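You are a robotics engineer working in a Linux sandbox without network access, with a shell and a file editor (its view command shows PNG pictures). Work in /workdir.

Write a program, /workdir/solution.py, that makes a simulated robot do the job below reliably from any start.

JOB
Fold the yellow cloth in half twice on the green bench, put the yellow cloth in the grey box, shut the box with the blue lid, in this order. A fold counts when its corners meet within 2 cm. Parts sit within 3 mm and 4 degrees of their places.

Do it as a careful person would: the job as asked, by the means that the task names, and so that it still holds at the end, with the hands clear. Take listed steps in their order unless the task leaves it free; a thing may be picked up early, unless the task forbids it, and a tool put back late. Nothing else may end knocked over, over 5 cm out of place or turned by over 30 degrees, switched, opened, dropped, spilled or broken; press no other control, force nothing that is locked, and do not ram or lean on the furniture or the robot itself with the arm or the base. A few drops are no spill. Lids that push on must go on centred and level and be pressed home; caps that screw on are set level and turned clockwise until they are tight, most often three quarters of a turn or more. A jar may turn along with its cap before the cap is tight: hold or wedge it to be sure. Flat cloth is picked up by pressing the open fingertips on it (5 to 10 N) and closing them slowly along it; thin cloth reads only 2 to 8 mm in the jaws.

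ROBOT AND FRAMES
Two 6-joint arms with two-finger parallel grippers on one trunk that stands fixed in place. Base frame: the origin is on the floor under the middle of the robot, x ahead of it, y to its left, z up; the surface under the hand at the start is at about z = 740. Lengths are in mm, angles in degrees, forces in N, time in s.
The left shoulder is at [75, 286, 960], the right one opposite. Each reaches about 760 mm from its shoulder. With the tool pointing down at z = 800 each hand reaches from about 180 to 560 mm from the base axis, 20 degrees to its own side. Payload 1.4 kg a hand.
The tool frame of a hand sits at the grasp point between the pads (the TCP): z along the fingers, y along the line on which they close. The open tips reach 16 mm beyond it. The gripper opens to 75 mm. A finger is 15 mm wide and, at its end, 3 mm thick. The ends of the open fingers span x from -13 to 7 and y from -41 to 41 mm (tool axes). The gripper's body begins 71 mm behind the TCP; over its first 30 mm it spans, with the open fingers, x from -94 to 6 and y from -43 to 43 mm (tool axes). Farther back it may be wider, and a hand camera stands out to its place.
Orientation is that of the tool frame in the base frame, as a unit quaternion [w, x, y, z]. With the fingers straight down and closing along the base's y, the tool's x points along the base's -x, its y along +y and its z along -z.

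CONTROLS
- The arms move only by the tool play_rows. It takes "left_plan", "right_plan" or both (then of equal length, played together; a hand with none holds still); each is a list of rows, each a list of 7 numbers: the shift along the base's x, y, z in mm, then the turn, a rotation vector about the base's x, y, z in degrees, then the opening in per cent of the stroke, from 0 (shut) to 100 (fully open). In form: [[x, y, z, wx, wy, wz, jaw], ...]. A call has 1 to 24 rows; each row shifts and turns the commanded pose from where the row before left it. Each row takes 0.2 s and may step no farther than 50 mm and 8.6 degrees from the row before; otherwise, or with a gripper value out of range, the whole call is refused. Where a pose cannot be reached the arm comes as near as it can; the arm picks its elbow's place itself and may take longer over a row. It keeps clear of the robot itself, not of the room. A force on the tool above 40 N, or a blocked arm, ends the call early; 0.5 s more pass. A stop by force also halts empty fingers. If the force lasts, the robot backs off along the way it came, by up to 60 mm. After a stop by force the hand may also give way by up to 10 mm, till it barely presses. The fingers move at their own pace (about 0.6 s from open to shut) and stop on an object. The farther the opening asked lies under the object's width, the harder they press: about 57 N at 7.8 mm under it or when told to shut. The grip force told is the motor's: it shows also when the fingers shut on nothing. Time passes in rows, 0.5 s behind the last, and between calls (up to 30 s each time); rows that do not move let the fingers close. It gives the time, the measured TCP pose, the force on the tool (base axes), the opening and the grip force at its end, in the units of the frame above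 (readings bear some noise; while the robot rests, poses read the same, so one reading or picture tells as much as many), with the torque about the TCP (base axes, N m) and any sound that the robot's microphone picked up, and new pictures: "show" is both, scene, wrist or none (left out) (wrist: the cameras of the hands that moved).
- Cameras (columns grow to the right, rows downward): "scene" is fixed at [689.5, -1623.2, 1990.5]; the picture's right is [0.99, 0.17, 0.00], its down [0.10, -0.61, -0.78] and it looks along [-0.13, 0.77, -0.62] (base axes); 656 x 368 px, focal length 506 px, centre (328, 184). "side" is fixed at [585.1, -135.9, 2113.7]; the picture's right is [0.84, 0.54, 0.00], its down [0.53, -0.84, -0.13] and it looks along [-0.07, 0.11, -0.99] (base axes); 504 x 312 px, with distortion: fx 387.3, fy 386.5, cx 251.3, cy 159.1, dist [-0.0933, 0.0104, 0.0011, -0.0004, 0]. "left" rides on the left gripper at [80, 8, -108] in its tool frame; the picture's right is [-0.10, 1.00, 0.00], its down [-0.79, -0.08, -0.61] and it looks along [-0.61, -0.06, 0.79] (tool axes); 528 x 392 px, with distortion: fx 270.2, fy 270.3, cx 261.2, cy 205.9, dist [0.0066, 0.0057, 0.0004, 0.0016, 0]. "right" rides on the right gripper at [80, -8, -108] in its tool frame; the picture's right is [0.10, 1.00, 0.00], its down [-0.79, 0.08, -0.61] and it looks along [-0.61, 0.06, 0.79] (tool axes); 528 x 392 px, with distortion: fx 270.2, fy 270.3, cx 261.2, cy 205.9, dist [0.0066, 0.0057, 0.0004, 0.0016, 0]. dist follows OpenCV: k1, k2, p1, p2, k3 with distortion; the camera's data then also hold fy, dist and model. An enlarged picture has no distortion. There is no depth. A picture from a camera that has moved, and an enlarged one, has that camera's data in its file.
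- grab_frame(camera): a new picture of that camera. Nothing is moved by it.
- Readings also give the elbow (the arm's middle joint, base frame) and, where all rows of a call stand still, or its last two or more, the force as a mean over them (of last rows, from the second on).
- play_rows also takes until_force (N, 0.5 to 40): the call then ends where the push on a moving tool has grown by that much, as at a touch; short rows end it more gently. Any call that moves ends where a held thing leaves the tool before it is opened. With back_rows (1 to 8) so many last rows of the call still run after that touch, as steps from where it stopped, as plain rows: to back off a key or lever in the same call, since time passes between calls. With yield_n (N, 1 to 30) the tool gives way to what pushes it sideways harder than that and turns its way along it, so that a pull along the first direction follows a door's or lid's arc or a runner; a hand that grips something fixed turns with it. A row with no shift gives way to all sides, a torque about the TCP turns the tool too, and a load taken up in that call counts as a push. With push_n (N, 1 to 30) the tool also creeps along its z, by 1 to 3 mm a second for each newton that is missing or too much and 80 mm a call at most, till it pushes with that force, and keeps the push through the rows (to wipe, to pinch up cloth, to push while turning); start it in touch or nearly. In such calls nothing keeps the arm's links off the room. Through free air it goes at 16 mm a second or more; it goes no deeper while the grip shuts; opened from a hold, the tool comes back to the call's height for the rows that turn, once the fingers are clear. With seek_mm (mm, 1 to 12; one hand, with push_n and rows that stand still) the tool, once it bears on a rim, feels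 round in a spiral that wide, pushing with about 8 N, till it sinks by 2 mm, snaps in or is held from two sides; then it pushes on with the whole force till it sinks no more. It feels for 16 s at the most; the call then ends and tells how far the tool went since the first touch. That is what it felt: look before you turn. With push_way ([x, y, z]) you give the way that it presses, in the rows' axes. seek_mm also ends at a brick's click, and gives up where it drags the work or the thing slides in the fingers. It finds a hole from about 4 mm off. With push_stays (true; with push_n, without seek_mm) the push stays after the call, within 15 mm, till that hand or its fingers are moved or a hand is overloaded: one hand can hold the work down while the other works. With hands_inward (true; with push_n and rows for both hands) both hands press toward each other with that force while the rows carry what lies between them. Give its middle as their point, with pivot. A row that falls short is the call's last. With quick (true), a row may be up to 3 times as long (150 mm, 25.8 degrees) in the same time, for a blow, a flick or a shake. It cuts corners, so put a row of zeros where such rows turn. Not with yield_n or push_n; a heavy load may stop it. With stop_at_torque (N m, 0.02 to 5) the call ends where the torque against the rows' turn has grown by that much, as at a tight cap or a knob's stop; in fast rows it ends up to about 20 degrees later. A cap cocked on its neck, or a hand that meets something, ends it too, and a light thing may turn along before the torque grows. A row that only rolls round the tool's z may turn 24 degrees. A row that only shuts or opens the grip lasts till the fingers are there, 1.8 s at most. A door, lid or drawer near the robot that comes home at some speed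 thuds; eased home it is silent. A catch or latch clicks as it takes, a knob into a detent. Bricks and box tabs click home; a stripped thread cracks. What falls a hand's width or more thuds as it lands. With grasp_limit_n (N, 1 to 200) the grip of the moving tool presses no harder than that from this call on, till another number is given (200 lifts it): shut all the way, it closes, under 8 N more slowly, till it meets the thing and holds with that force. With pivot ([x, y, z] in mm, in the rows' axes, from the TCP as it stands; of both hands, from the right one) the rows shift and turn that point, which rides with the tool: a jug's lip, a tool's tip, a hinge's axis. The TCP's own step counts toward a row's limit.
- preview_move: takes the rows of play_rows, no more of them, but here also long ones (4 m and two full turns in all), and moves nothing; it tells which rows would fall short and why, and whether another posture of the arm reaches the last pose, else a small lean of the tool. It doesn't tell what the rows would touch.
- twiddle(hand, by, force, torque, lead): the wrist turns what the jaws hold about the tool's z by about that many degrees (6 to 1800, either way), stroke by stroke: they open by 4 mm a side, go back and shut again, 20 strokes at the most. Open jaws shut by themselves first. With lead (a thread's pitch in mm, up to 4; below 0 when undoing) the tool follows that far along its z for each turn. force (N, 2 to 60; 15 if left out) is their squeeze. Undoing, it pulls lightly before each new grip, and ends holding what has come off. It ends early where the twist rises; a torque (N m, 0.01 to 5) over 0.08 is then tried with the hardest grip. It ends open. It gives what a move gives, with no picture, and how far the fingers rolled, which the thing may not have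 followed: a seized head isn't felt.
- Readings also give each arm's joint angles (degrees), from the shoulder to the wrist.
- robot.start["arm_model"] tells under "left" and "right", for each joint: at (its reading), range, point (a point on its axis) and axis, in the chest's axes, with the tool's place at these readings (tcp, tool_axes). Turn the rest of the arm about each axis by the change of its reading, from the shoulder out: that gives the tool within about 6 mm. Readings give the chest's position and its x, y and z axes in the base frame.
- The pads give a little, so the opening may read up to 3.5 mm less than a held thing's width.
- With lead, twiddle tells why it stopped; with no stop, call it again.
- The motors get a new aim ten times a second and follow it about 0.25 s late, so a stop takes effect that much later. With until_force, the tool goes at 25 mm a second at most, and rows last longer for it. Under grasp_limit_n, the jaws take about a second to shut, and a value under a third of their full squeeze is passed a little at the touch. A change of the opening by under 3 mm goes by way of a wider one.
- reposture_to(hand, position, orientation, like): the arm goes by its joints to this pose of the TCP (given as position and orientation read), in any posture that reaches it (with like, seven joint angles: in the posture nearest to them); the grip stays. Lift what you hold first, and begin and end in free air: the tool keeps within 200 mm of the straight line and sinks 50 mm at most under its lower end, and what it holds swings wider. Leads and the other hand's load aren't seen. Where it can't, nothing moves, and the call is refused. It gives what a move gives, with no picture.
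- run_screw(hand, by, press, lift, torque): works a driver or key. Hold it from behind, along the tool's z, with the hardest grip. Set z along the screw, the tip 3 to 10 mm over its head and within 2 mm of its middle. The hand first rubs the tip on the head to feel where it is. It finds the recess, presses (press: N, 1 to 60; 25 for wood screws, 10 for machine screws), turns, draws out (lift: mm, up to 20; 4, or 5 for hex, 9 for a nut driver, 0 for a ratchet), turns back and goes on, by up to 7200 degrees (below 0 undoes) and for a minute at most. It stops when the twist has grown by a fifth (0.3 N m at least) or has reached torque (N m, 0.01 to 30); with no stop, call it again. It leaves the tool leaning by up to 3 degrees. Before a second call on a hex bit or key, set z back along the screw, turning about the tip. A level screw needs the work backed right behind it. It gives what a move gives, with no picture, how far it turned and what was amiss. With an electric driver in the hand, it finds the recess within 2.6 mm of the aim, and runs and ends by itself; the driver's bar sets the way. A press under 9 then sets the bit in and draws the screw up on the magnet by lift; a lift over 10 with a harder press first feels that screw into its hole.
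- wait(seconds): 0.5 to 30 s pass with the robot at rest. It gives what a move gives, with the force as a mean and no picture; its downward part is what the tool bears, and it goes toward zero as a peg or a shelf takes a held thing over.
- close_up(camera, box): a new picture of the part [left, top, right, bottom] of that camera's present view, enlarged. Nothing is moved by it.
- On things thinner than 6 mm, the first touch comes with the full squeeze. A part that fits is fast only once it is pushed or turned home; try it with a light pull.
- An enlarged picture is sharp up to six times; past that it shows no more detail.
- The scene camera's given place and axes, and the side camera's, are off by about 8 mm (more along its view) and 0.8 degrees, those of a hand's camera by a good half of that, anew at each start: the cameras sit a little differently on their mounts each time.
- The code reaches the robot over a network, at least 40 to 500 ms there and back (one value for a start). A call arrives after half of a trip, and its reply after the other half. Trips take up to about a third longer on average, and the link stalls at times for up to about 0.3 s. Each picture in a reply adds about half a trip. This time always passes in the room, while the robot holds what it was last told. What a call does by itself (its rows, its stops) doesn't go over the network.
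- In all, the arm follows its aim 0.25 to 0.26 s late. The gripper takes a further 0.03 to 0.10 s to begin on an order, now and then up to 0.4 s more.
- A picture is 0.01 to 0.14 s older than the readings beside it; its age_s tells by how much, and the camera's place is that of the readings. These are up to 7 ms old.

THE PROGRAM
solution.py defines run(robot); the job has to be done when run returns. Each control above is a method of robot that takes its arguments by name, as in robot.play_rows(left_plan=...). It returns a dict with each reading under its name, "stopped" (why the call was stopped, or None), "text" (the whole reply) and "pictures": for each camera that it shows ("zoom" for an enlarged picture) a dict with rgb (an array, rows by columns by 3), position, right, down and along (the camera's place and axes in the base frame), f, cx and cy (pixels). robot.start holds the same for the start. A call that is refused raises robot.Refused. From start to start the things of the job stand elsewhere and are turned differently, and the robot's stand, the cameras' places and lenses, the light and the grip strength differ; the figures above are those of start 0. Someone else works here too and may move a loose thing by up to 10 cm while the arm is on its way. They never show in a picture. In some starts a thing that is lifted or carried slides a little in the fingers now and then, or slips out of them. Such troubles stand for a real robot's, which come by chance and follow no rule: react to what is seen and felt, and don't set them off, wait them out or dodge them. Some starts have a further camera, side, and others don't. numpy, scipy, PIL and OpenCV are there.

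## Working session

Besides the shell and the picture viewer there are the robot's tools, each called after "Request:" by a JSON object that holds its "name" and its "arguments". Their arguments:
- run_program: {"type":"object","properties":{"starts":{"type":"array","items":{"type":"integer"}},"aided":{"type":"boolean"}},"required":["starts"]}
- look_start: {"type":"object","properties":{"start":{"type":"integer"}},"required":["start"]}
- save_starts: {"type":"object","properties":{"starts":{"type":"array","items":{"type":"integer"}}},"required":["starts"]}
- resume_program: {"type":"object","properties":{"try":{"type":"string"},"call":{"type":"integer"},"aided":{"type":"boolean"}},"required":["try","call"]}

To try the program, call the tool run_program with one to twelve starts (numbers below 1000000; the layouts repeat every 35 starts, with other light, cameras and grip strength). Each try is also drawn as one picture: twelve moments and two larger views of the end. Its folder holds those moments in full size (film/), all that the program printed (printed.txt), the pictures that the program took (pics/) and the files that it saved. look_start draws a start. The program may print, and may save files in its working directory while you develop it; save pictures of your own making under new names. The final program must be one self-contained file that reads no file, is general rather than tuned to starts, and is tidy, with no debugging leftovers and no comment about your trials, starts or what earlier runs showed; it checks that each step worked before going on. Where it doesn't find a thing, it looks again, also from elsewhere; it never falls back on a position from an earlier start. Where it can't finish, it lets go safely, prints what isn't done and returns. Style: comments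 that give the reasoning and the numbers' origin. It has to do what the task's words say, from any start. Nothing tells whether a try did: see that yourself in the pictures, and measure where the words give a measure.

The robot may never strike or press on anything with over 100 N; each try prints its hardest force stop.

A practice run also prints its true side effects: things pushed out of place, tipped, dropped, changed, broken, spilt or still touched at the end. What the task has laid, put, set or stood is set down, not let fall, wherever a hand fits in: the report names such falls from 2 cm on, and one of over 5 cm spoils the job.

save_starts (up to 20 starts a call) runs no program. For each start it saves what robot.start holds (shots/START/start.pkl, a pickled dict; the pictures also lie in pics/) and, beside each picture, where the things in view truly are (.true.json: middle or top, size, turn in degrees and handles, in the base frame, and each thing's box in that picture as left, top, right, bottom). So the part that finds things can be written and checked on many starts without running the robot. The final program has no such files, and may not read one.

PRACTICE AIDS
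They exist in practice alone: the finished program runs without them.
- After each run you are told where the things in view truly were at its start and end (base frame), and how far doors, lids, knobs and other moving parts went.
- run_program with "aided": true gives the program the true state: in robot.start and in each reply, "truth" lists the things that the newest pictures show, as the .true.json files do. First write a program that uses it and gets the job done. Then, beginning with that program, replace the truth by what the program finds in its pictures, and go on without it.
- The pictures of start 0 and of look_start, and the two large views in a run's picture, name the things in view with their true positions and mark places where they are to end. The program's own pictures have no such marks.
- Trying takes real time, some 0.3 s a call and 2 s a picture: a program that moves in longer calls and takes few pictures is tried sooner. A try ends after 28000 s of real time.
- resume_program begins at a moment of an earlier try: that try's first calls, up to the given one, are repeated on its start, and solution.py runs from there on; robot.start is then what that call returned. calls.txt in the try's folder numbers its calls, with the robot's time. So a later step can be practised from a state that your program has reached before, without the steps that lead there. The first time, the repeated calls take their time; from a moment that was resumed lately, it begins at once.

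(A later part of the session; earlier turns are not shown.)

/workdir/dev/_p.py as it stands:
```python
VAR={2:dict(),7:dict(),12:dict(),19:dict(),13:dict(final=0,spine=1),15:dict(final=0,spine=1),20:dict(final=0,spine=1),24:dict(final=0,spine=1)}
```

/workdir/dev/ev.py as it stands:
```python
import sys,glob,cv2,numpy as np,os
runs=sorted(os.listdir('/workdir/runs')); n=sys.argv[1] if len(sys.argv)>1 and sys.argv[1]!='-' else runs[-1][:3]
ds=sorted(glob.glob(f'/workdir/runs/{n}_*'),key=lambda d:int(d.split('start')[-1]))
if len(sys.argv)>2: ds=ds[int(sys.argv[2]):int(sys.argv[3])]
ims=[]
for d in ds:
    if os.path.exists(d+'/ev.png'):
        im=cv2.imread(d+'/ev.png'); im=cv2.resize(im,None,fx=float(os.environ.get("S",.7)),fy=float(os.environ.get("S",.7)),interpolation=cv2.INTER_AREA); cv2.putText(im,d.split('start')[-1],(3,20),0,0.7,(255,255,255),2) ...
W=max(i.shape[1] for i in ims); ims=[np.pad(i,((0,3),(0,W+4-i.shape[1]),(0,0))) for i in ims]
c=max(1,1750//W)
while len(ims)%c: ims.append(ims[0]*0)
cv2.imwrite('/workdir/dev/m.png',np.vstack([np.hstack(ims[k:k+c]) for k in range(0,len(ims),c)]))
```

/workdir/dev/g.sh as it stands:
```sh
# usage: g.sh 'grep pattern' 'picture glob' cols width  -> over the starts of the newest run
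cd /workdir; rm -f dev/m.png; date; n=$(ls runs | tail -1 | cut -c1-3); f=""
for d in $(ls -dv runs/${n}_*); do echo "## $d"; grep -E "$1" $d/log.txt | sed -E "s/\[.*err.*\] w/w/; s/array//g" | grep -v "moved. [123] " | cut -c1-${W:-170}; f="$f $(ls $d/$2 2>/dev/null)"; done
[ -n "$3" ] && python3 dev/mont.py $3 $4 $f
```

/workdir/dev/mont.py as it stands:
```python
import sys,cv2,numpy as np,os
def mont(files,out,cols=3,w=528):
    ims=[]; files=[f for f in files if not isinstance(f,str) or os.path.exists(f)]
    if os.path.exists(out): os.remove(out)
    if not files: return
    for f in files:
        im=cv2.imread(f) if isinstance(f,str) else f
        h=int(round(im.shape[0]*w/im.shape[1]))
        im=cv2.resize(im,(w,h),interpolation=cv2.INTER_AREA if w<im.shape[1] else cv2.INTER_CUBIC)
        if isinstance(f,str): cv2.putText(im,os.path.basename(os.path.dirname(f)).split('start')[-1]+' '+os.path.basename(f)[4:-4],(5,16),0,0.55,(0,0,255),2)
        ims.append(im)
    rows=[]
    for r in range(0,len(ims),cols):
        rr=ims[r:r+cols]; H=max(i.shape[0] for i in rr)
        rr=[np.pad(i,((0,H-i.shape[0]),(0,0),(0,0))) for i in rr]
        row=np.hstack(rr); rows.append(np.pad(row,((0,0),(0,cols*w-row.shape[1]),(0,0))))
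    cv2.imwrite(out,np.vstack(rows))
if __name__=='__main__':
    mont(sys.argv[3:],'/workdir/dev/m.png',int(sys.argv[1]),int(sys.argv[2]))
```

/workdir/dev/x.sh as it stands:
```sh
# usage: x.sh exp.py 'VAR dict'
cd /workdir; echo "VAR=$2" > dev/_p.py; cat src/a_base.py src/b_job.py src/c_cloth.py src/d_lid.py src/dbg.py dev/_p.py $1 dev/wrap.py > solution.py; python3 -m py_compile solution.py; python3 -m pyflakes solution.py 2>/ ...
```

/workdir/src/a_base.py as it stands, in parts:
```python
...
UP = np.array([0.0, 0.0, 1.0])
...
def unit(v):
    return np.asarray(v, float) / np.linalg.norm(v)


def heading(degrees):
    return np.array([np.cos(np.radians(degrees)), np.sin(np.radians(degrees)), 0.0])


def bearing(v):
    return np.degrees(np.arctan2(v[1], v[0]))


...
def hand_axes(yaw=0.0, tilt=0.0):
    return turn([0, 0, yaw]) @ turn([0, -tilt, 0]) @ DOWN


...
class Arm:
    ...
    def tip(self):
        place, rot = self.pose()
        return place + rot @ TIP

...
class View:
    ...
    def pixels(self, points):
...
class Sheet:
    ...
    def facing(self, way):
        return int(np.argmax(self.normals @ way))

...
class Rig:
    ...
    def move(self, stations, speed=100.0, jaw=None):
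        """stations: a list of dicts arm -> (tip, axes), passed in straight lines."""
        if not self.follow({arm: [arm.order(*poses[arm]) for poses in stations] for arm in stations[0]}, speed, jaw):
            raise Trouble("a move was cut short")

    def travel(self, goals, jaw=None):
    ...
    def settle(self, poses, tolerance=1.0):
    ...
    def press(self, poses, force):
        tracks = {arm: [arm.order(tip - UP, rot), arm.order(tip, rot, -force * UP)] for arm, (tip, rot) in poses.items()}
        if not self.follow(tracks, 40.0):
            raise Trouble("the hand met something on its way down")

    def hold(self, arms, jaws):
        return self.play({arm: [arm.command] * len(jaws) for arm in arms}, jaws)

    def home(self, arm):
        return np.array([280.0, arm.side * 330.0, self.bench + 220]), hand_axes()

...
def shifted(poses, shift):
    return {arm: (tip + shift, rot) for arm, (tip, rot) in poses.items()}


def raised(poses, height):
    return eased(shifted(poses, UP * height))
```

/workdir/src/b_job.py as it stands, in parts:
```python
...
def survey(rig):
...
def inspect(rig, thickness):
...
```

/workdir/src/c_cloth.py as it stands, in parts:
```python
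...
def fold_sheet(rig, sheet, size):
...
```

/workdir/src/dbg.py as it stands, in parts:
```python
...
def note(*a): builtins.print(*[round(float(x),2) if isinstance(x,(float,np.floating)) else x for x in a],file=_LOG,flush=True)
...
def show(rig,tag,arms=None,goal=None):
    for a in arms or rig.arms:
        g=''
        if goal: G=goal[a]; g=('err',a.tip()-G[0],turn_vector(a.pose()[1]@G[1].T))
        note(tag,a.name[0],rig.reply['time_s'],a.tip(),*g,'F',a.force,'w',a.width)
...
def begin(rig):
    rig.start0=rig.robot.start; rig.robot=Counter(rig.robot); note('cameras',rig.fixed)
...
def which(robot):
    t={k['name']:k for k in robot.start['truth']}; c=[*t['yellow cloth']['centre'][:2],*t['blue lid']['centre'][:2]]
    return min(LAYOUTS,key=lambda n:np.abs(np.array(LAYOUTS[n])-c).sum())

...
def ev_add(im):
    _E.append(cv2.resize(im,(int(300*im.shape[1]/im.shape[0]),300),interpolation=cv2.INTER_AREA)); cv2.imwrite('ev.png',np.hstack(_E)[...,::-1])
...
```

Request:
{"name": "run_program", "arguments": {"starts": [2,7,12,13,15,19,20,24], "aided": true}}

```text
start 2: the program ran to its end; ended at 122 s after 82 calls; force stops 0; side effects: none; picture: runs/053_start2/film.png
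truly, at the start (base frame, mm): yellow cloth middle [447.0, -26.0, 741.0]; green bench top [549.0, -50.0, 740.0], turned -90.0 degrees; box top [400.0, -370.0, 744.0], turned -90.0 degrees; blue lid middle [412.0, 326.0, 758.0], turned -103.0 degrees; grey box middle [400.0, -370.0, 762.0], turned -90.0 degrees
truly, at the end (base frame, mm): yellow cloth middle [411.0, -57.0, 745.0]; green bench top [549.0, -50.0, 740.0], turned -90.0 degrees; box top [400.0, -370.0, 744.0], turned -90.0 degrees; blue lid middle [412.0, 326.0, 758.0], turned -103.0 degrees; grey box middle [400.0, -370.0, 762.0], turned -90.0 degrees

start 7: the program ran to its end; ended at 151 s after 83 calls; force stops 0; side effects: none; picture: runs/053_start7/film.png
truly, at the start (base frame, mm): yellow cloth middle [515.0, -38.0, 741.0]; green bench top [649.0, -50.0, 740.0], turned -90.0 degrees; box top [500.0, -370.0, 744.0], turned -90.0 degrees; blue lid middle [479.0, 251.0, 758.0], turned -159.0 degrees; grey box middle [500.0, -370.0, 762.0], turned -90.0 degrees
truly, at the end (base frame, mm): yellow cloth middle [498.0, -55.0, 746.0]; green bench top [649.0, -50.0, 740.0], turned -90.0 degrees; box top [500.0, -370.0, 744.0], turned -90.0 degrees; blue lid middle [479.0, 251.0, 758.0], turned -159.0 degrees; grey box middle [500.0, -370.0, 762.0], turned -90.0 degrees

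start 12: the program ran to its end; ended at 148 s after 87 calls; force stops 0; side effects: none; picture: runs/053_start12/film.png
truly, at the start (base frame, mm): yellow cloth middle [458.0, -19.0, 741.0]; green bench top [599.0, 0.0, 740.0], turned -90.0 degrees; box top [450.0, -320.0, 744.0], turned -90.0 degrees; blue lid middle [472.0, 371.0, 758.0], turned 111.0 degrees; grey box middle [450.0, -320.0, 762.0], turned -90.0 degrees
truly, at the end (base frame, mm): yellow cloth middle [440.0, 26.0, 745.0]; green bench top [599.0, 0.0, 740.0], turned -90.0 degrees; box top [450.0, -320.0, 744.0], turned -90.0 degrees; blue lid middle [472.0, 371.0, 758.0], turned 111.0 degrees; grey box middle [450.0, -320.0, 762.0], turned -90.0 degrees

start 13: the program ran to its end; ended at 146 s after 86 calls; force stops 0; side effects: none; picture: runs/053_start13/film.png
truly, at the start (base frame, mm): yellow cloth middle [426.0, -17.0, 741.0]; green bench top [599.0, 0.0, 740.0], turned -90.0 degrees; box top [450.0, -320.0, 744.0], turned -90.0 degrees; blue lid middle [504.0, 355.0, 758.0], turned 124.0 degrees; grey box middle [450.0, -320.0, 762.0], turned -90.0 degrees
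truly, at the end (base frame, mm): yellow cloth middle [422.0, -10.0, 745.0]; green bench top [599.0, 0.0, 740.0], turned -90.0 degrees; box top [450.0, -320.0, 744.0], turned -90.0 degrees; blue lid middle [504.0, 355.0, 758.0], turned 124.0 degrees; grey box middle [450.0, -320.0, 762.0], turned -90.0 degrees

start 15: the program ran to its end; ended at 174 s after 86 calls; force stops 0; side effects: none; picture: runs/053_start15/film.png
truly, at the start (base frame, mm): yellow cloth middle [434.0, -15.0, 741.0]; green bench top [599.0, 0.0, 740.0], turned -90.0 degrees; box top [450.0, -320.0, 744.0], turned -90.0 degrees; blue lid middle [448.0, 346.0, 758.0], turned -45.0 degrees; grey box middle [450.0, -320.0, 762.0], turned -90.0 degrees
truly, at the end (base frame, mm): yellow cloth middle [429.0, 28.0, 745.0]; green bench top [599.0, 0.0, 740.0], turned -90.0 degrees; box top [450.0, -320.0, 744.0], turned -90.0 degrees; blue lid middle [490.0, 293.0, 758.0], turned -45.0 degrees; grey box middle [450.0, -320.0, 762.0], turned -90.0 degrees

start 19: the program ran to its end; ended at 108 s after 70 calls; force stops 0; side effects: gc cloth is still touched; picture: runs/053_start19/film.png
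truly, at the start (base frame, mm): yellow cloth middle [464.0, -10.0, 741.0]; green bench top [649.0, -50.0, 740.0], turned -90.0 degrees; box top [500.0, -370.0, 744.0], turned -90.0 degrees; blue lid middle [498.0, 382.0, 758.0], turned -126.0 degrees; grey box middle [500.0, -370.0, 762.0], turned -90.0 degrees
truly, at the end (base frame, mm): yellow cloth middle [470.0, 25.0, 823.0]; green bench top [649.0, -50.0, 740.0], turned -90.0 degrees; box top [500.0, -370.0, 744.0], turned -90.0 degrees; blue lid middle [498.0, 382.0, 758.0], turned -126.0 degrees; grey box middle [500.0, -370.0, 762.0], turned -90.0 degrees

start 20: the program ran to its end; ended at 147 s after 84 calls; force stops 0; side effects: none; picture: runs/053_start20/film.png
truly, at the start (base frame, mm): yellow cloth middle [449.0, 33.0, 741.0]; green bench top [549.0, 0.0, 740.0], turned -90.0 degrees; box top [400.0, -320.0, 744.0], turned -90.0 degrees; blue lid middle [538.0, 372.0, 758.0], turned 163.0 degrees; grey box middle [400.0, -320.0, 762.0], turned -90.0 degrees
truly, at the end (base frame, mm): yellow cloth middle [434.0, 4.0, 745.0]; green bench top [549.0, 0.0, 740.0], turned -90.0 degrees; box top [400.0, -320.0, 744.0], turned -90.0 degrees; blue lid middle [538.0, 372.0, 758.0], turned 163.0 degrees; grey box middle [400.0, -320.0, 762.0], turned -90.0 degrees

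start 24: the program ran to its end; ended at 167 s after 83 calls; force stops 0; side effects: none; picture: runs/053_start24/film.png
truly, at the start (base frame, mm): yellow cloth middle [454.0, -19.0, 741.0]; green bench top [599.0, 0.0, 740.0], turned -90.0 degrees; box top [450.0, -320.0, 744.0], turned -90.0 degrees; blue lid middle [629.0, 313.0, 758.0], turned -155.0 degrees; grey box middle [450.0, -320.0, 762.0], turned -90.0 degrees
truly, at the end (base frame, mm): yellow cloth middle [449.0, 25.0, 745.0]; green bench top [599.0, 0.0, 740.0], turned -90.0 degrees; box top [450.0, -320.0, 744.0], turned -90.0 degrees; blue lid middle [629.0, 313.0, 758.0], turned -155.0 degrees; grey box middle [450.0, -320.0, 762.0], turned -90.0 degrees
```

```bash
cd /workdir; W=200 bash dev/g.sh 'TROUBLE|STOPPED|regrip|extents|edge again'; S=.8 python3 dev/ev.py
```

```text
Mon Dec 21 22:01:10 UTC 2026
## runs/053_start2
edge again left 0.05
edge again right 3.27
extents [[132.0, 132.0], [133.0, 132.0]] 2.3 1.8
regrip [[124.0, 120.0], [144.0, 131.0]] 3.7 1.8
## runs/053_start7
edge again left 1.34
edge again right 3.4
extents [[150.0, 146.0], [136.0, 136.0]] 0.0 1.8
regrip [[149.0, 138.0], [136.0, 134.0]] 2.2 1.5
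## runs/053_start12
edge again left 2.7
edge again right 3.71
extents [[139.0, 133.0], [133.0, 142.0]] 4.4 6.0
regrip [[139.0, 128.0], [133.0, 136.0]] 3.5 1.7
STOPPED 131.4 ["left hand short: row 1 (row 1: the arm can't take that pose from this posture; short by 0.0 mm and 4.0 de"] [5.1, 4.9]
## runs/053_start13
edge again left 2.97
edge again right 1.09
extents [[135.0, 130.0], [132.0, 144.0]] 2.1 2.7
regrip [[123.0, 122.0], [125.0, 138.0]] 3.5 1.7
## runs/053_start15
edge again left 0.34
edge again right 2.96
extents [[135.0, 132.0], [130.0, 148.0]] 3.0 2.3
regrip [[124.0, 123.0], [132.0, 143.0]] 4.3 1.7
## runs/053_start19
edge again left 1.11
edge again right 2.77
STOPPED 82.0 ['stopped in row 5 (right hand): the held thing left the tool; the commanded pose is now the measured one'] [9.4, 10.4]
extents [[133.0, 131.0], [133.0, None]] 4.2 6.4
regrip [[135.0, 124.0], [132.0, 155.0]] 3.5 5.8
STOPPED 107.5 ['stopped in row 5 (right hand): the held thing left the tool; the commanded pose is now the measured one'] [3.5, 0.2]
TROUBLE crash Trouble('a move was cut short') ['run:1374', 'fold_strip:1015', 'carry:828', 'move:574']
## runs/053_start20
edge again left 0.88
edge again right 2.01
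extents [[136.0, 134.0], [133.0, None]] 5.2 6.9
regrip [[138.0, 128.0], [135.0, None]] 3.2 1.9
## runs/053_start24
edge again left 0.76
edge again right -0.54
extents [[137.0, 133.0], [132.0, 136.0]] 2.7 1.9
regrip [[138.0, 124.0], [133.0, 134.0]] 5.6 1.9
```

View /workdir/dev/m.png

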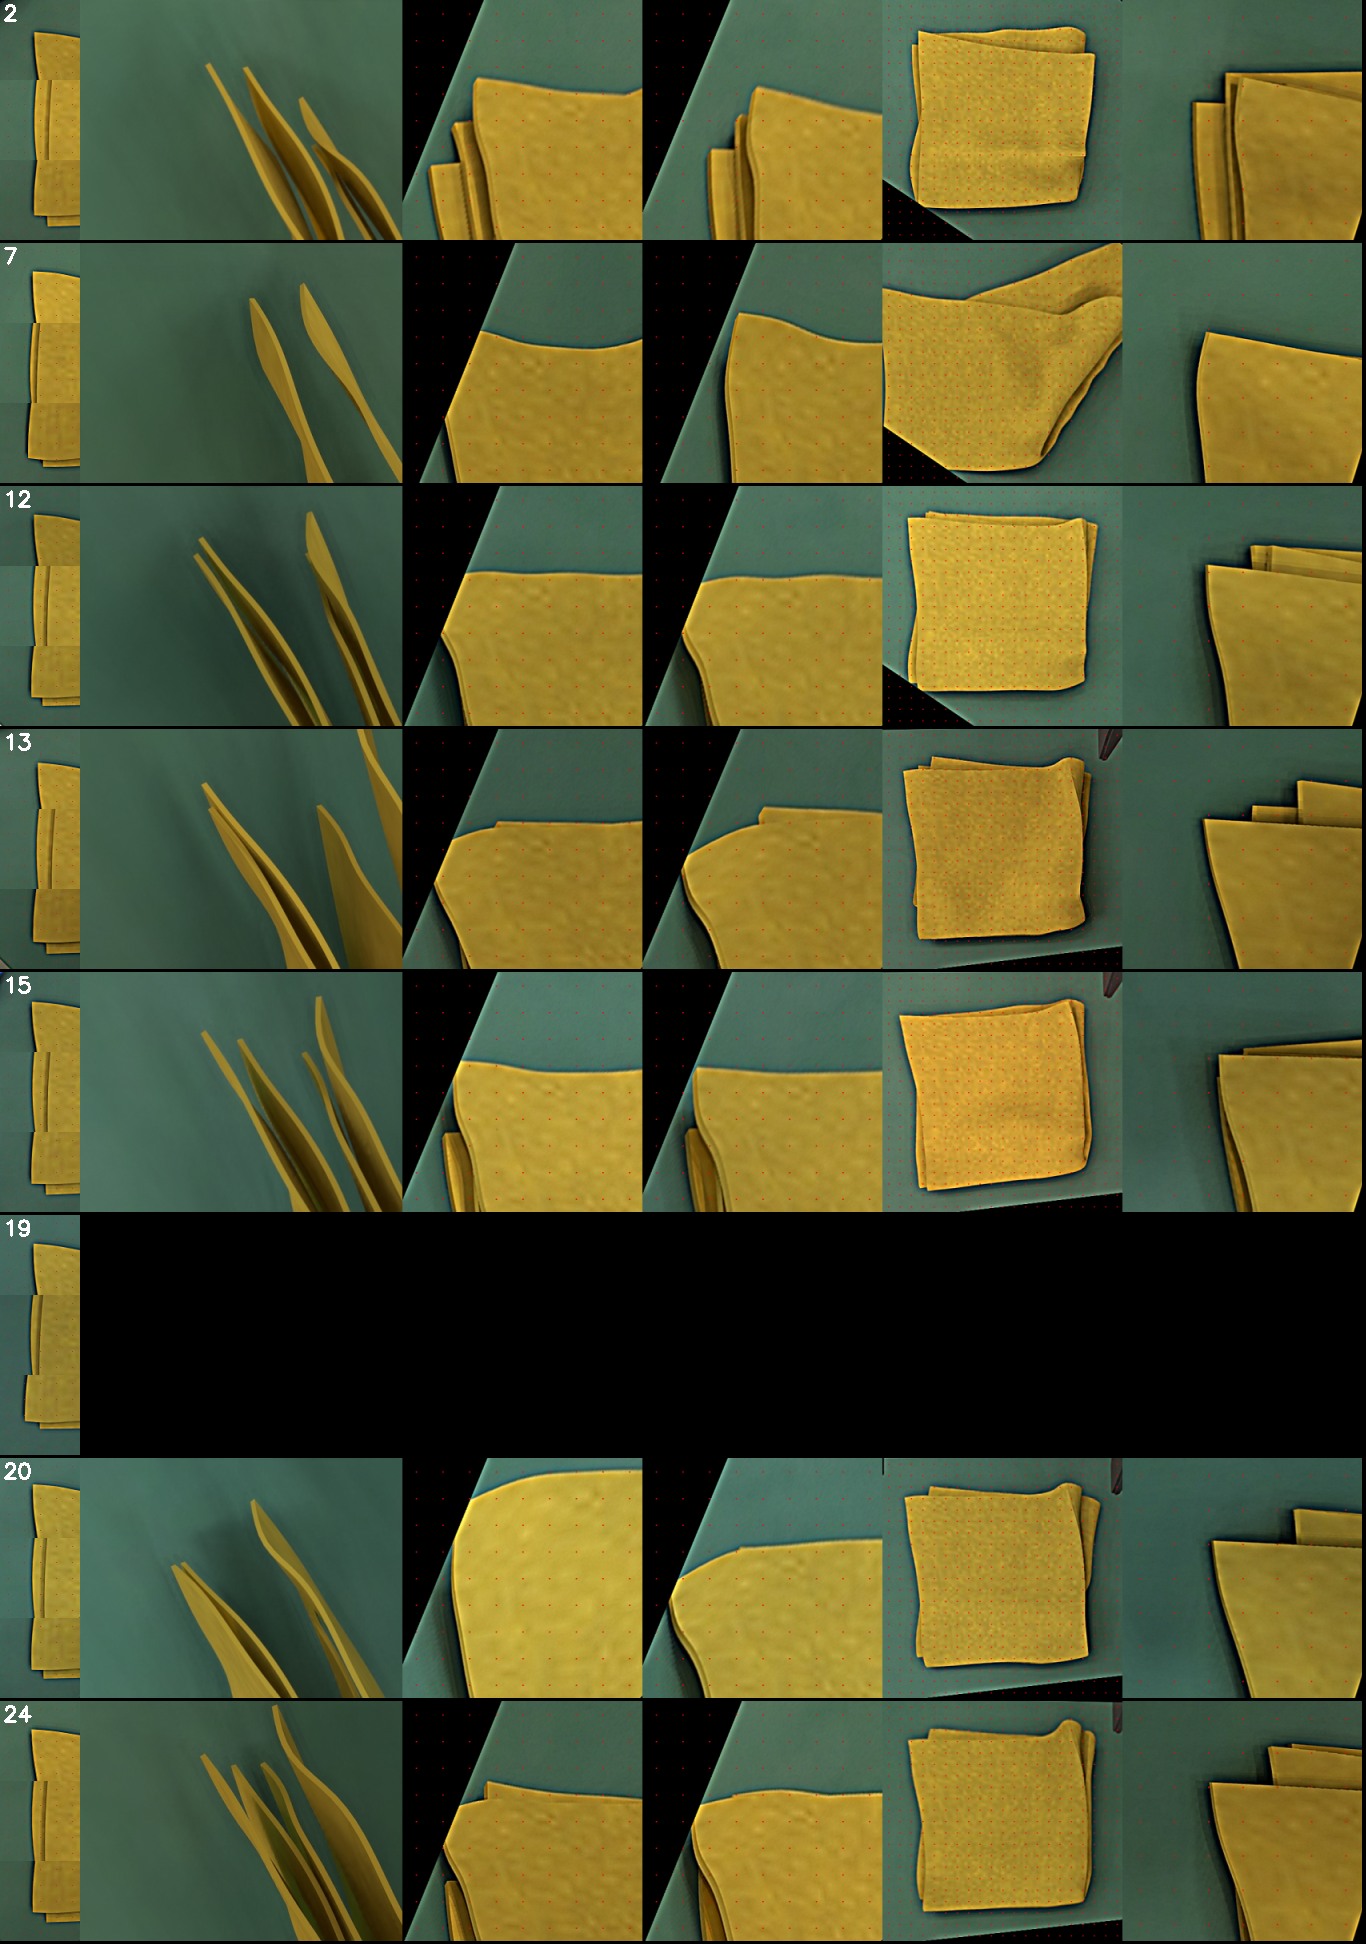

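```bash
cd /workdir; for i in $(seq 1 27); do f=dev/e$i.py; [ -f $f ] && echo "== $f $(wc -l <$f): $(grep -m2 -E '^\s*#|"""' $f | cut -c1-160 | tr '\n' ' ')"; done; cat dev/t_flip.py | head -40; ls -la --time-style=+%H:%M dev/e*.py | awk '{print $6,$7}' | sort | tr '\n' ' '
```

```text
== dev/e1.py 27: 
== dev/e2.py 41:     """G: poses at the pinch, L hanging length, way: direction of travel, end: shift of the final pinch places""" 
== dev/e3.py 6: 
== dev/e4.py 5: 
== dev/e5.py 17: 
== dev/e6.py 33: 
== dev/e7.py 8: 
== dev/e8.py 7: 
== dev/e9.py 24: 
== dev/e10.py 19: 
== dev/e11.py 34:     # preview of body limit     # out of reach semantics 
== dev/e12.py 12: 
== dev/e13.py 21: # opening, force, open_inset | 4 layers: opening, force 
== dev/e14.py 33: # per round: opening, bite, force, tilt, (lean,sweep) left, (lean,sweep) right 
== dev/e15.py 88: 
== dev/e16.py 44: 
== dev/e17.py 81: 
== dev/e18.py 90: 
== dev/e19.py 57: 
== dev/e20.py 59: 
== dev/e21.py 41: 
== dev/e22.py 102: 
== dev/e23.py 46: # per round, per hand: opening, bite, force, lean (a number, or -h for asin(h/w)) 
== dev/e24.py 98:     """fits the free end: corner = its open (left) corner""" 
== dev/e25.py 145: 
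== dev/e27.py 54: 
import pickle,types,sys
exec(open('/workdir/src/a_base.py').read()); exec(open('/workdir/src/b_job.py').read())
def note(*a): pass
st=pickle.load(open('/workdir/shots/0/start.pkl','rb'))
rig=Rig(types.SimpleNamespace(start=st)); print(rig.left.lengths, rig.left.shoulder, rig.left.base, rig.left.limits.tolist(), rig.left.wrist)
T=((26,26),(20,32),(32,20),(14,38),(38,14),(8,44),(44,8))
for th in (45,35,20,0):
  for name,lean,z in (('pick',3,741),('rel0',0,750),('rel-20',-20,750)):
    print('theta',th,name)
    for x in range(280,560,20):
        row=''
        for y in range(-160,121,20):
            ok=[i for i,t in enumerate(T) if all(a.reaches(*p,4.0) for a,p in pair(rig,np.array([x,y,z*1.]),th,110,t,lean).items())]
            row+=str(ok[0]) if ok else '.'
        if row.strip('.'): print(' ',x,row)
16:29 dev/e_cal.py 16:35 dev/e1.py 16:47 dev/e2.py 16:50 dev/e3.py 16:56 dev/e4.py 16:56 dev/ex.py 17:00 dev/e5.py 17:06 dev/e6.py 17:16 dev/e7.py 17:23 dev/e9.py 17:31 dev/e8.py 17:53 dev/e10.py 17:59 dev/e11.py 18:17 dev/e12.py 18:29 dev/e13.py 18:39 dev/e14.py 18:50 dev/e15.py 18:57 dev/e16.py 19:12 dev/e17.py 19:19 dev/e18.py 19:33 dev/e19.py 19:41 dev/e20.py 19:47 dev/e21.py 19:53 dev/e22.py 19:58 dev/e23.py 20:11 dev/e24.py 20:41 dev/e25.py 21:00 dev/e27.py 21:55 dev/ev.py 
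```

```bash
cd /workdir; cat dev/e23.py; echo ------; sed -n 1,145p dev/e25.py | cut -c1-220
```

```text
# per round, per hand: opening, bite, force, lean (a number, or -h for asin(h/w))
VAR={1:[((30,22,3,15),(30,22,6,15)),((45,35,3,15),(45,35,6,15))],
     2:[((30,22,3,10),(30,22,6,10)),((45,35,3,8),(45,35,6,8))],
     12:[((36,28,6,-3),(36,28,6,-4)),((55,45,6,-3),(55,45,6,-4))],
     13:[((30,22,3,25),(30,22,2,35)),((45,35,3,25),(45,35,2,35))],
     14:[((30,22,10,-3.5),(30,22,4,-3.5)),((45,35,10,-3.5),(45,35,4,-3.5))],
     15:[((30,22,10,15),(30,22,10,20)),((45,35,6,-5),(45,35,6,-6))]}
def blade(edge, yaw, lean, opening, roll, tilt=8):
    rot=turn(-lean*heading(yaw+90))@hand_axes(yaw+roll,tilt)
    n=np.cos(np.radians(lean))*heading(yaw)+np.sin(np.radians(lean))*UP
    return edge+n*opening/2, rot
def run(robot):
    global strip_site
    rig=Rig(robot); begin(rig); L,R=rig.arms
    V=VAR[which(robot)]
    strip_site=lambda rig,size:(np.array([400.,0,rig.bench]),0)
    sheet=survey(rig); size=sheet.lengths.mean()
    loose=fold_cloth(rig,sheet,FIRST,AHEAD,size)
    for n,own in enumerate(V):
        sheet=inspect(rig,10.0); note('VAR',V[n])
        if n==0: checkpoint(rig,'s1',sheet=(sheet.corners,sheet.bows),loose=loose,size=size)
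        F={}
        for a,(opening,bite,force,lean) in zip(rig.arms,own):
            k=sheet.facing(heading(90*a.side)); out=sheet.normals[k]; share=(0.15,0.3)[n]
            E=sheet.on_edge(k,share if a is L else 1-share)
            def pose(t,a=a,E=E,out=out,opening=opening,bite=bite,lean=lean):
                w=opening*(1-t); l=lean if lean>0 else np.degrees(np.arcsin(min(-lean/max(w,1),.3)))
                return blade(E-out*(bite-w)+3*np.sin(np.radians(l))*UP,bearing(-out),l,w,90*a.side,12)
            F[a]=pose,opening,force,out
        G={a:F[a][0](0) for a in F}
        rig.travel(raised(G,70),30); rig.move([shifted(G,10*UP)],80)
        for a in F: rig.hold([a],[F[a][1]]*2)
        rig.settle(shifted(G,10*UP))
        for a in F:
            pose,opening,force,out=F[a]
            rig.press({a:G[a]},force); show(rig,'press',[a],G)
            for ts in (np.linspace(.1,.6,6),[.7,.8,.9,1,1,1]):
                rig.play({a:[a.order(*pose(t),-force*UP) for t in ts]},[opening*(1-t) for t in ts])
                e=a.tip()-pose(ts[-1])[0]; note('  swept',a.name[0],'w',a.width,'lag',e@out,'dz',e[2],a.force)
                if ts[-1]<1: tipzoom(rig,a,'X',70)
        H={a:F[a][0](1) for a in F}
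        up={a:(t+40*UP-10*F[a][3],r) for a,(t,r) in H.items()}
        rig.move([H,up],50)
        for a in G: tipzoom(rig,a,'X',70)
        dn={a:(t+8*UP+10*F[a][3],turn(35*np.cross(UP,F[a][3]))@r) for a,(t,r) in H.items()}
        rig.move([eased(dn)],50); release(rig,dn)
------
def fold1(rig, sheet, size, site, final):
    fold=FIRST
    middle, angle, span = fold_line(sheet, fold, AHEAD)
    tilts = pinch_tilts(rig, fold, middle, angle, span, 2)
    rig.travel(raised(pair(rig, middle, angle, span + 40, tilts), 100), fold.opening)
    views = [rig.look(arm) for arm in rig.arms]
    sheet = trace_sheet(views, rig.bench, fold.thickness, sheet.corners)
    middle, angle, span = fold_line(sheet, fold, AHEAD)
    middle=middle-P['off']*heading(angle)
    grips = pair(rig, middle, angle, span, tilts)
    pinch(rig, sheet, grips, fold.opening, fold.force)
    for arm in rig.arms:
        view = rig.look(arm)
        start = arm.tip() * [1, 1, 0] + UP * (rig.bench + 2) - 14 * arm.side * heading(angle + 90)
        note("extent", arm.name, [extent(view, start, sign * heading(angle)) for sign in (1, -1)])
        arm.trim = np.zeros(6)
    rig.move([grips], 80)
    way=heading(final)
    stations = laying(site, way, size, fold)
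    top, last = stations[0][0][2] - middle[2], np.full(2, 10.)
    carry(rig, [pair(rig, middle + high * UP, angle, span + fold.pull, tilts) for high in (15, 60, 100, top)], 70)
    start = middle + top * UP
    carry(rig, [pair(rig, start + t * (stations[0][0] - start) + 35 * math.sin(math.pi * t) ** 0.5 * UP, angle + t * (final - angle),
                     span + fold.pull, tilts + t * (last - tilts), 0) for t in (0.15, 0.5, 0.85, 1.0)], 90)
    rig.places["cloth"] = site
    path = [pair(rig, place, final, span + fold.pull, last, -share * P['lean']) for place, share in stations[1:]]
    carry(rig, path, 50)
    jaws=[5,10,16,24,30]
    rig.play({a:[a.order(*eased(shifted(path[-1],way*j/2))[a]) for j in jaws] for a in rig.arms},jaws)
    end=shifted(path[-1],way*(15+P['push'])-P['down']*UP)
    rig.move([eased(end),raised(end,70)],50)
    return -way

def edge_picture(rig,arm,edge,n,tag,half=40,deep=22,step=.15):
    v=View(rig.start0['pictures'][arm.name],arm); along=np.cross(UP,n)
    px=v.pixels([edge+a*half*along+b*deep*n for a in (-1,1) for b in (-1,1)])
    box=np.r_[np.maximum(px.min(0)-3,0),np.minimum(px.max(0)+3,[528,392])].astype(int).tolist()
    w=View(rig.robot.close_up(camera=arm.name,box=box)['pictures']['zoom'],arm)
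    a,b=np.meshgrid(np.arange(-half,half,step),np.arange(-deep,deep/2,step))
    g=edge+a[...,None]*along+b[...,None]*n+2*UP
    px=w.pixels(g).reshape(*a.shape,2).astype(np.float32); im=cv2.remap(w.rgb,px[...,0],px[...,1],cv2.INTER_CUBIC)
    np.save(f'edge_{tag}.npy',im)
    im=np.clip(im.astype(np.float32)*2.6-1.6*cv2.GaussianBlur(im,(0,0),2/step),0,255).astype(np.uint8)
    for mm in range(-20,11,5): im[int((mm+deep)/step),:12 if mm else 30]=(255,0,0); im[int((mm+deep)/step),-12:]=(255,0,0)
    keep(im,tag)

def wide(rig,arm):
    box=[150,110,528,330] if arm.side<0 else [0,110,378,330]
    box=[60,90,468,340]
    keep(rig.robot.close_up(camera=arm.name,box=box)['pictures']['zoom']['rgb'][::-1,::-1],'W'+arm.name[0])

def fold2(rig, sheet, size, loose):
    k=sheet.facing(loose); s=(k+2)%4
    oa,sa=rig.arms if loose[1]>0 else rig.arms[::-1]
    n=unit(sheet.normals[k]-sheet.normals[s]); along=np.cross(UP,n)
    centre=(sheet.on_edge((k+1)%4)+sheet.on_edge((k+3)%4))/2
    edge=sheet.on_edge(k); edge=edge+along*((centre-edge)@along)
    angle=wrap(bearing(along),180); opening=P['opening']
    tilts={oa:P['near'],sa:P['far']}; tilts=np.array([tilts[a] for a in rig.arms],float)
    width=(edge-sheet.on_edge(s))@n; ends={oa:edge,sa:edge-width*n}; inward={oa:-n,sa:n}
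    def at(oi,si,high=1):
        o,p=ends[oa]-oi*n,ends[sa]+si*n
        return pair(rig,(o+p)/2+high*UP,angle,(o-p)@n,tilts)
    rig.travel(raised(at(-10,-10),70),opening)
    rig.move([at(-6,-4,26)],80); rig.settle(at(-6,-4,26),2)
    for a in rig.arms:
        v=rig.look(a); pts=v.on_level(v.cloth_border(1),rig.bench+1)-ends[a]; pts=pts[(np.abs(pts@along)<opening/2+8)&(np.abs(pts@n)<16)]
        off=np.median(pts@inward[a]); note('edge again',a.name,off,len(pts),width)
        ends[a]=ends[a]+off*inward[a]
    grips=at(P['oi'],P['si'])
    rig.open_side=np.sign(loose[1])
    rig.move([shifted(grips, 9 * UP)], 80)
    rig.settle({oa:shifted(grips, 9 * UP)[oa]},0.7)
    rig.press(grips, P['force']); show(rig,'press',None,grips); tipzoom(rig,sa,'Ypress',110)
    def extents(tag):
        out=[]
        for a in rig.arms:
            v=rig.look(a); start=a.tip()*[1,1,0]+UP*(rig.bench+3)+(25 if a is oa else 35)*inward[a]
            out.append([extent(v,start,sg*heading(angle)) for sg in (-1,1)])
        note('extents',tag,out)
    rig.hold(rig.arms, list(np.linspace(opening, 0, 2 + int(opening / 6))[1:]) + [0, 0]); show(rig,'shut',None,grips); tipzoom(rig,sa,'Yruck',110)
    extents('first')
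    for arm in rig.arms: arm.trim = np.zeros(6)
    H=P['rehigh']
    rig.move([grips,at(P['oi'],P['si'],H+P['extra']),at(P['oi'],P['si'],H)], 60)
    rig.hold([oa],[10,25,P['reopen'],P['reopen']])
    again=at(P['deep'],P['si'],H)
    rig.move([{oa:at(P['oi'],P['si'],H+4)[oa]},{oa:at(P['deep'],P['si'],H+4)[oa]},{oa:again[oa]}],50); rig.settle({oa:again[oa]},1.5); tipzoom(rig,oa,'Yover',110)
    rig.hold([oa],list(np.linspace(P['reopen'],0,7)[1:])+[0,0]); note('regrip',oa.width,sa.width)
    extents('again')
    oa.trim=np.zeros(6)
    middle=(again[oa][0]+again[sa][0])/2; span=np.linalg.norm(again[oa][0]-again[sa][0])
    fold=Fold(opening+2*P['extra'],7,0,0,P['pull'],P['lean2'],10)
    site,final=np.array([440.,0,rig.bench]),0
    drop=(size-opening)/2; way=-heading(final); end=site+way*(drop-size/4); Dg=P['drag']
    stations=[(end-back*way+high*UP,share) for back,high,share in ((drop+Dg+10,drop+12,.5),(drop+Dg-P['skim'],drop-14,.6),(Dg-5,34,1),(Dg-30,22,1),(0,P['low'],1))]
    top, last = stations[0][0][2] - middle[2], np.full(2, 24.)
    carry(rig, [pair(rig, middle + high * UP, angle, span + fold.pull, tilts+min(1,high/60)*(last-tilts)) for high in (15, 60, 100, top)], 70)
    tipzoom(rig,oa,'Ylift',170); tipzoom(rig,sa,'Ylift',170)
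    start = middle + top * UP
    carry(rig, [pair(rig, start + t * (stations[0][0] - start) + 25 * math.sin(math.pi * t) ** 0.5 * UP, angle + t * (final - angle),
                     span + fold.pull, last, t * fold.lean / 2) for t in (0.15, 0.5, 0.85, 1.0)], 90)
    rig.places["cloth"] = site
    path = [pair(rig, place, final, span + fold.pull, last, share * fold.lean) for place, share in stations[1:]]
    if P.get('film'):
        for poses in path:
            carry(rig,[poses],50); wide(rig,oa); wide(rig,sa)
        rig.hold(rig.arms,[5,10,16,16]); wide(rig,oa); wide(rig,sa)
        back = {arm: (tip - 35 * rot[:, 2], rot) for arm, (tip, rot) in eased(path[-1]).items()}
        rig.move([eased(back)],70); wide(rig,oa); wide(rig,sa)
        rig.move([raised(back,70)],70)
    else:
        carry(rig, path, 50)
        release(rig, path[-1])
    rig.way=heading(final)
    return heading(final)

def packet_views(rig,sheet):
    a=rig.right
    rig.travel({rig.left:rig.home(rig.left),a:viewpoint(a,sheet.middle+[-10,0,0],320,0,-12,18)},75)
    closeup(rig,a,sheet.middle,'Xpacket',half=110,step=.4)
    side=rig.open_side; a=rig.left if side>0 else rig.right; w=rig.way; o=np.cross(UP,w)*side; C=max(sheet.corners,key=lambda p:p@(w+o))
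    rig.travel({rig.right:rig.home(rig.right)})
    rig.travel(eased({a:(C-25*w+10*o+45*UP,hand_axes(bearing(w)-80*side,25))}),75)
    v=View(rig.start0['pictures'][a.name],a); c=v.pixels(C-8*w-8*o)[0]; r=35*v.focal/np.linalg.norm(C-v.place)
    pic=rig.robot.close_up(camera=a.name,box=[int(max(0,c[0]-r)),int(max(0,c[1]-r)),int(min(528,c[0]+r)),int(min(392,c[1]+r))])['pictures']['zoom']
    im=pic['rgb'].copy(); w=View(pic,a)
    im=np.clip(im.astype(np.float32)*2.2-1.2*cv2.GaussianBlur(im,(0,0),8),0,255).astype(np.uint8)
    for p in w.pixels([C+i*rig.way+j*o+4*UP for i in range(-40,41,10) for j in range(-40,41,10)]): cv2.circle(im,(int(p[0]),int(p[1])),2,(255,0,0),-1)
    keep(im[::-1,::-1],'Xside')

D=dict(off=2.5,lean=10,push=15,down=6,oi=4,si=7,far=12,near=28,opening=50,force=6,pull=3,lean2=45,rehigh=10,extra=4,reopen=44,deep=22,drag=90,skim=30,low=16)
VAR={1:{},2:{},12:{},13:dict(opening=40),14:dict(opening=40),15:dict(opening=40)}
def run(robot):
    global P
    rig=Rig(robot); begin(rig); L,R=rig.arms
    P={**D,**VAR[which(robot)]}; note('VAR',VAR[which(robot)])
    sg=1
    sheet=survey(rig); size=sheet.lengths.mean()
    loose=fold1(rig,sheet,size,np.array([410.,10*sg,rig.bench]),-45*sg)
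    sheet=inspect(rig,10.0)
    checkpoint(rig,'s1',sheet=(sheet.corners,sheet.bows),loose=loose,size=size)
    loose=fold2(rig,sheet,size,loose)
    sheet=inspect(rig,10.0); packet_views(rig,sheet)
    checkpoint(rig,'s2',sheet=(sheet.corners,sheet.bows),loose=loose,size=size)
```

```bash
cd /workdir; cat > dev/q1.py <<'E'
def squeeze(rig,a,C,out,depth,extra,force,tilt,lean=0):
    opening=min(75,2*depth+extra); rot=hand_axes(bearing(-out),tilt)
    g={a:(C-depth*out,rot)}
    rig.travel(raised(g,60),opening); rig.move([shifted(g,8*UP)],60); rig.settle(shifted(g,8*UP))
    rig.press(g,force); show(rig,'press',[a],g)
    jaws=list(np.linspace(opening,0,2+int(opening/4))[1:])+[0,0]; h=len(jaws)*5//10
    ez(rig,a); rig.hold([a],jaws[:h]); ez(rig,a); rig.hold([a],jaws[h:]); w=a.width
    a.trim=np.zeros(6); rig.move([g,shifted(g,40*UP-8*out)],50); note('squeeze',depth,extra,force,tilt,'->',w,a.width); ez(rig,a)
    rig.move([shifted(g,6*UP)],50); rig.hold([a],[10,20,30,40,40]); rig.move([raised(g,60)],60)
def ez(rig,arm,w=75):
    v=View(rig.start0['pictures'][arm.name],arm); c=v.pixels(arm.tip())[0]
    pic=rig.robot.close_up(camera=arm.name,box=[int(c[0]-w),int(max(0,c[1]-w*1.2)),int(c[0]+w),int(min(392,c[1]+w*0.6))])['pictures']['zoom']
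    ev_add(pic['rgb'][::-1,::-1])
def run(robot):
    global P
    rig=Rig(robot); begin(rig); V=VAR.get(which(robot),{}); P={**D}; note('VAR',V)
    sheet=survey(rig); size=sheet.lengths.mean()
    fold_sheet(rig,sheet,size)
    for v in V:
        s=inspect(rig,10.0); rig.travel({rig.right:rig.home(rig.right)})
        k=s.facing(heading(135)); out=unit(s.normals[k]+s.normals[k-1])
        squeeze(rig,rig.left,s.corners[k],out,*v)
E
bash dev/x.sh dev/q1.py '{2:[(18,24,5,0),(28,19,5,0)],12:[(28,19,5,0),(18,24,8,0)],13:[(18,24,5,10),(28,19,5,10)],15:[(28,19,8,10),(18,24,8,20)],20:[(18,24,8,-6),(28,19,8,-6)],24:[(28,19,3,-6),(12,24,8,5)]}'
```

```text
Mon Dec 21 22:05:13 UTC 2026
```

Request:
{"name": "run_program", "arguments": {"starts": [2,12,13,15,20,24], "aided": true}}

```text
start 2: the program ran to its end; ended at 130 s after 76 calls; force stops 0; side effects: none; picture: runs/054_start2/film.png
truly, at the start (base frame, mm): yellow cloth middle [447.0, -26.0, 741.0]; green bench top [549.0, -50.0, 740.0], turned -90.0 degrees; box top [400.0, -370.0, 744.0], turned -90.0 degrees; blue lid middle [412.0, 326.0, 758.0], turned -103.0 degrees; grey box middle [400.0, -370.0, 762.0], turned -90.0 degrees
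truly, at the end (base frame, mm): yellow cloth middle [426.0, 29.0, 746.0]; green bench top [549.0, -50.0, 740.0], turned -90.0 degrees; box top [400.0, -370.0, 744.0], turned -90.0 degrees; blue lid middle [412.0, 326.0, 758.0], turned -103.0 degrees; grey box middle [400.0, -370.0, 762.0], turned -90.0 degrees

start 12: the program ran to its end; ended at 123 s after 79 calls; force stops 0; side effects: none; picture: runs/054_start12/film.png
truly, at the start (base frame, mm): yellow cloth middle [458.0, -19.0, 741.0]; green bench top [599.0, 0.0, 740.0], turned -90.0 degrees; box top [450.0, -320.0, 744.0], turned -90.0 degrees; blue lid middle [472.0, 371.0, 758.0], turned 111.0 degrees; grey box middle [450.0, -320.0, 762.0], turned -90.0 degrees
truly, at the end (base frame, mm): yellow cloth middle [426.0, 21.0, 743.0]; green bench top [599.0, 0.0, 740.0], turned -90.0 degrees; box top [450.0, -320.0, 744.0], turned -90.0 degrees; blue lid middle [472.0, 371.0, 758.0], turned 111.0 degrees; grey box middle [450.0, -320.0, 762.0], turned -90.0 degrees

start 13: the program ran to its end; ended at 131 s after 76 calls; force stops 0; side effects: none; picture: runs/054_start13/film.png
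truly, at the start (base frame, mm): yellow cloth middle [426.0, -17.0, 741.0]; green bench top [599.0, 0.0, 740.0], turned -90.0 degrees; box top [450.0, -320.0, 744.0], turned -90.0 degrees; blue lid middle [504.0, 355.0, 758.0], turned 124.0 degrees; grey box middle [450.0, -320.0, 762.0], turned -90.0 degrees
truly, at the end (base frame, mm): yellow cloth middle [424.0, 35.0, 746.0]; green bench top [599.0, 0.0, 740.0], turned -90.0 degrees; box top [450.0, -320.0, 744.0], turned -90.0 degrees; blue lid middle [504.0, 355.0, 758.0], turned 124.0 degrees; grey box middle [450.0, -320.0, 762.0], turned -90.0 degrees

start 15: the program ran to its end; ended at 140 s after 77 calls; force stops 0; side effects: none; picture: runs/054_start15/film.png
truly, at the start (base frame, mm): yellow cloth middle [434.0, -15.0, 741.0]; green bench top [599.0, 0.0, 740.0], turned -90.0 degrees; box top [450.0, -320.0, 744.0], turned -90.0 degrees; blue lid middle [448.0, 346.0, 758.0], turned -45.0 degrees; grey box middle [450.0, -320.0, 762.0], turned -90.0 degrees
truly, at the end (base frame, mm): yellow cloth middle [430.0, 28.0, 744.0]; green bench top [599.0, 0.0, 740.0], turned -90.0 degrees; box top [450.0, -320.0, 744.0], turned -90.0 degrees; blue lid middle [448.0, 346.0, 758.0], turned -45.0 degrees; grey box middle [450.0, -320.0, 762.0], turned -90.0 degrees

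start 20: the program ran to its end; ended at 140 s after 76 calls; force stops 0; side effects: none; picture: runs/054_start20/film.png
truly, at the start (base frame, mm): yellow cloth middle [449.0, 33.0, 741.0]; green bench top [549.0, 0.0, 740.0], turned -90.0 degrees; box top [400.0, -320.0, 744.0], turned -90.0 degrees; blue lid middle [538.0, 372.0, 758.0], turned 163.0 degrees; grey box middle [400.0, -320.0, 762.0], turned -90.0 degrees
truly, at the end (base frame, mm): yellow cloth middle [426.0, 31.0, 746.0]; green bench top [549.0, 0.0, 740.0], turned -90.0 degrees; box top [400.0, -320.0, 744.0], turned -90.0 degrees; blue lid middle [538.0, 372.0, 758.0], turned 163.0 degrees; grey box middle [400.0, -320.0, 762.0], turned -90.0 degrees

start 24: the program ran to its end; ended at 147 s after 78 calls; force stops 0; side effects: none; picture: runs/054_start24/film.png
truly, at the start (base frame, mm): yellow cloth middle [454.0, -19.0, 741.0]; green bench top [599.0, 0.0, 740.0], turned -90.0 degrees; box top [450.0, -320.0, 744.0], turned -90.0 degrees; blue lid middle [629.0, 313.0, 758.0], turned -155.0 degrees; grey box middle [450.0, -320.0, 762.0], turned -90.0 degrees
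truly, at the end (base frame, mm): yellow cloth middle [424.0, 25.0, 743.0]; green bench top [599.0, 0.0, 740.0], turned -90.0 degrees; box top [450.0, -320.0, 744.0], turned -90.0 degrees; blue lid middle [629.0, 313.0, 758.0], turned -155.0 degrees; grey box middle [450.0, -320.0, 762.0], turned -90.0 degrees
```

```bash
cd /workdir; W=200 bash dev/g.sh 'TROUBLE|STOPPED|squeeze|press'; S=.8 python3 dev/ev.py
```

```text
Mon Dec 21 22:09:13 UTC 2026
## runs/054_start2
press l 76.2 w 60.1
squeeze 18 24 5 0 -> 3.0 3.0
press l 103.7 w 74.6
squeeze 28 19 5 0 -> 4.5 4.4
## runs/054_start12
press l 75.0 w 74.3
STOPPED 77.4 ['stopped in row 5 (left hand): the held thing left the tool; the commanded pose is now the measured one'] [58.2]
squeeze 28 19 5 0 -> 3.1 3.1
press l 106.0 w 59.7
STOPPED 109.2 ['stopped in row 9 (left hand): the held thing left the tool; the commanded pose is now the measured one'] [27.2]
squeeze 18 24 8 0 -> 3.3 3.3
## runs/054_start13
press l 74.0 w 59.9
squeeze 18 24 5 10 -> 2.2 2.1
press l 109.1 w 75.0
squeeze 28 19 5 10 -> 3.3 3.5
## runs/054_start15
press l 82.3 w 74.8
squeeze 28 19 8 10 -> 4.2 4.1
press l 124.6 w 59.9
squeeze 18 24 8 20 -> 3.4 3.4
## runs/054_start20
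press l 81.5 w 59.7
squeeze 18 24 8 -6 -> 3.5 3.3
press l 111.8 w 75.2
squeeze 28 19 8 -6 -> 3.3 3.3
## runs/054_start24
press l 93.8 w 74.9
squeeze 28 19 3 -6 -> 3.4 3.4
press l 129.6 w 48.2
STOPPED 132.8 ['stopped in row 7 (left hand): the held thing left the tool; the commanded pose is now the measured one'] [24.5]
squeeze 12 24 8 5 -> 2.8 2.8
```

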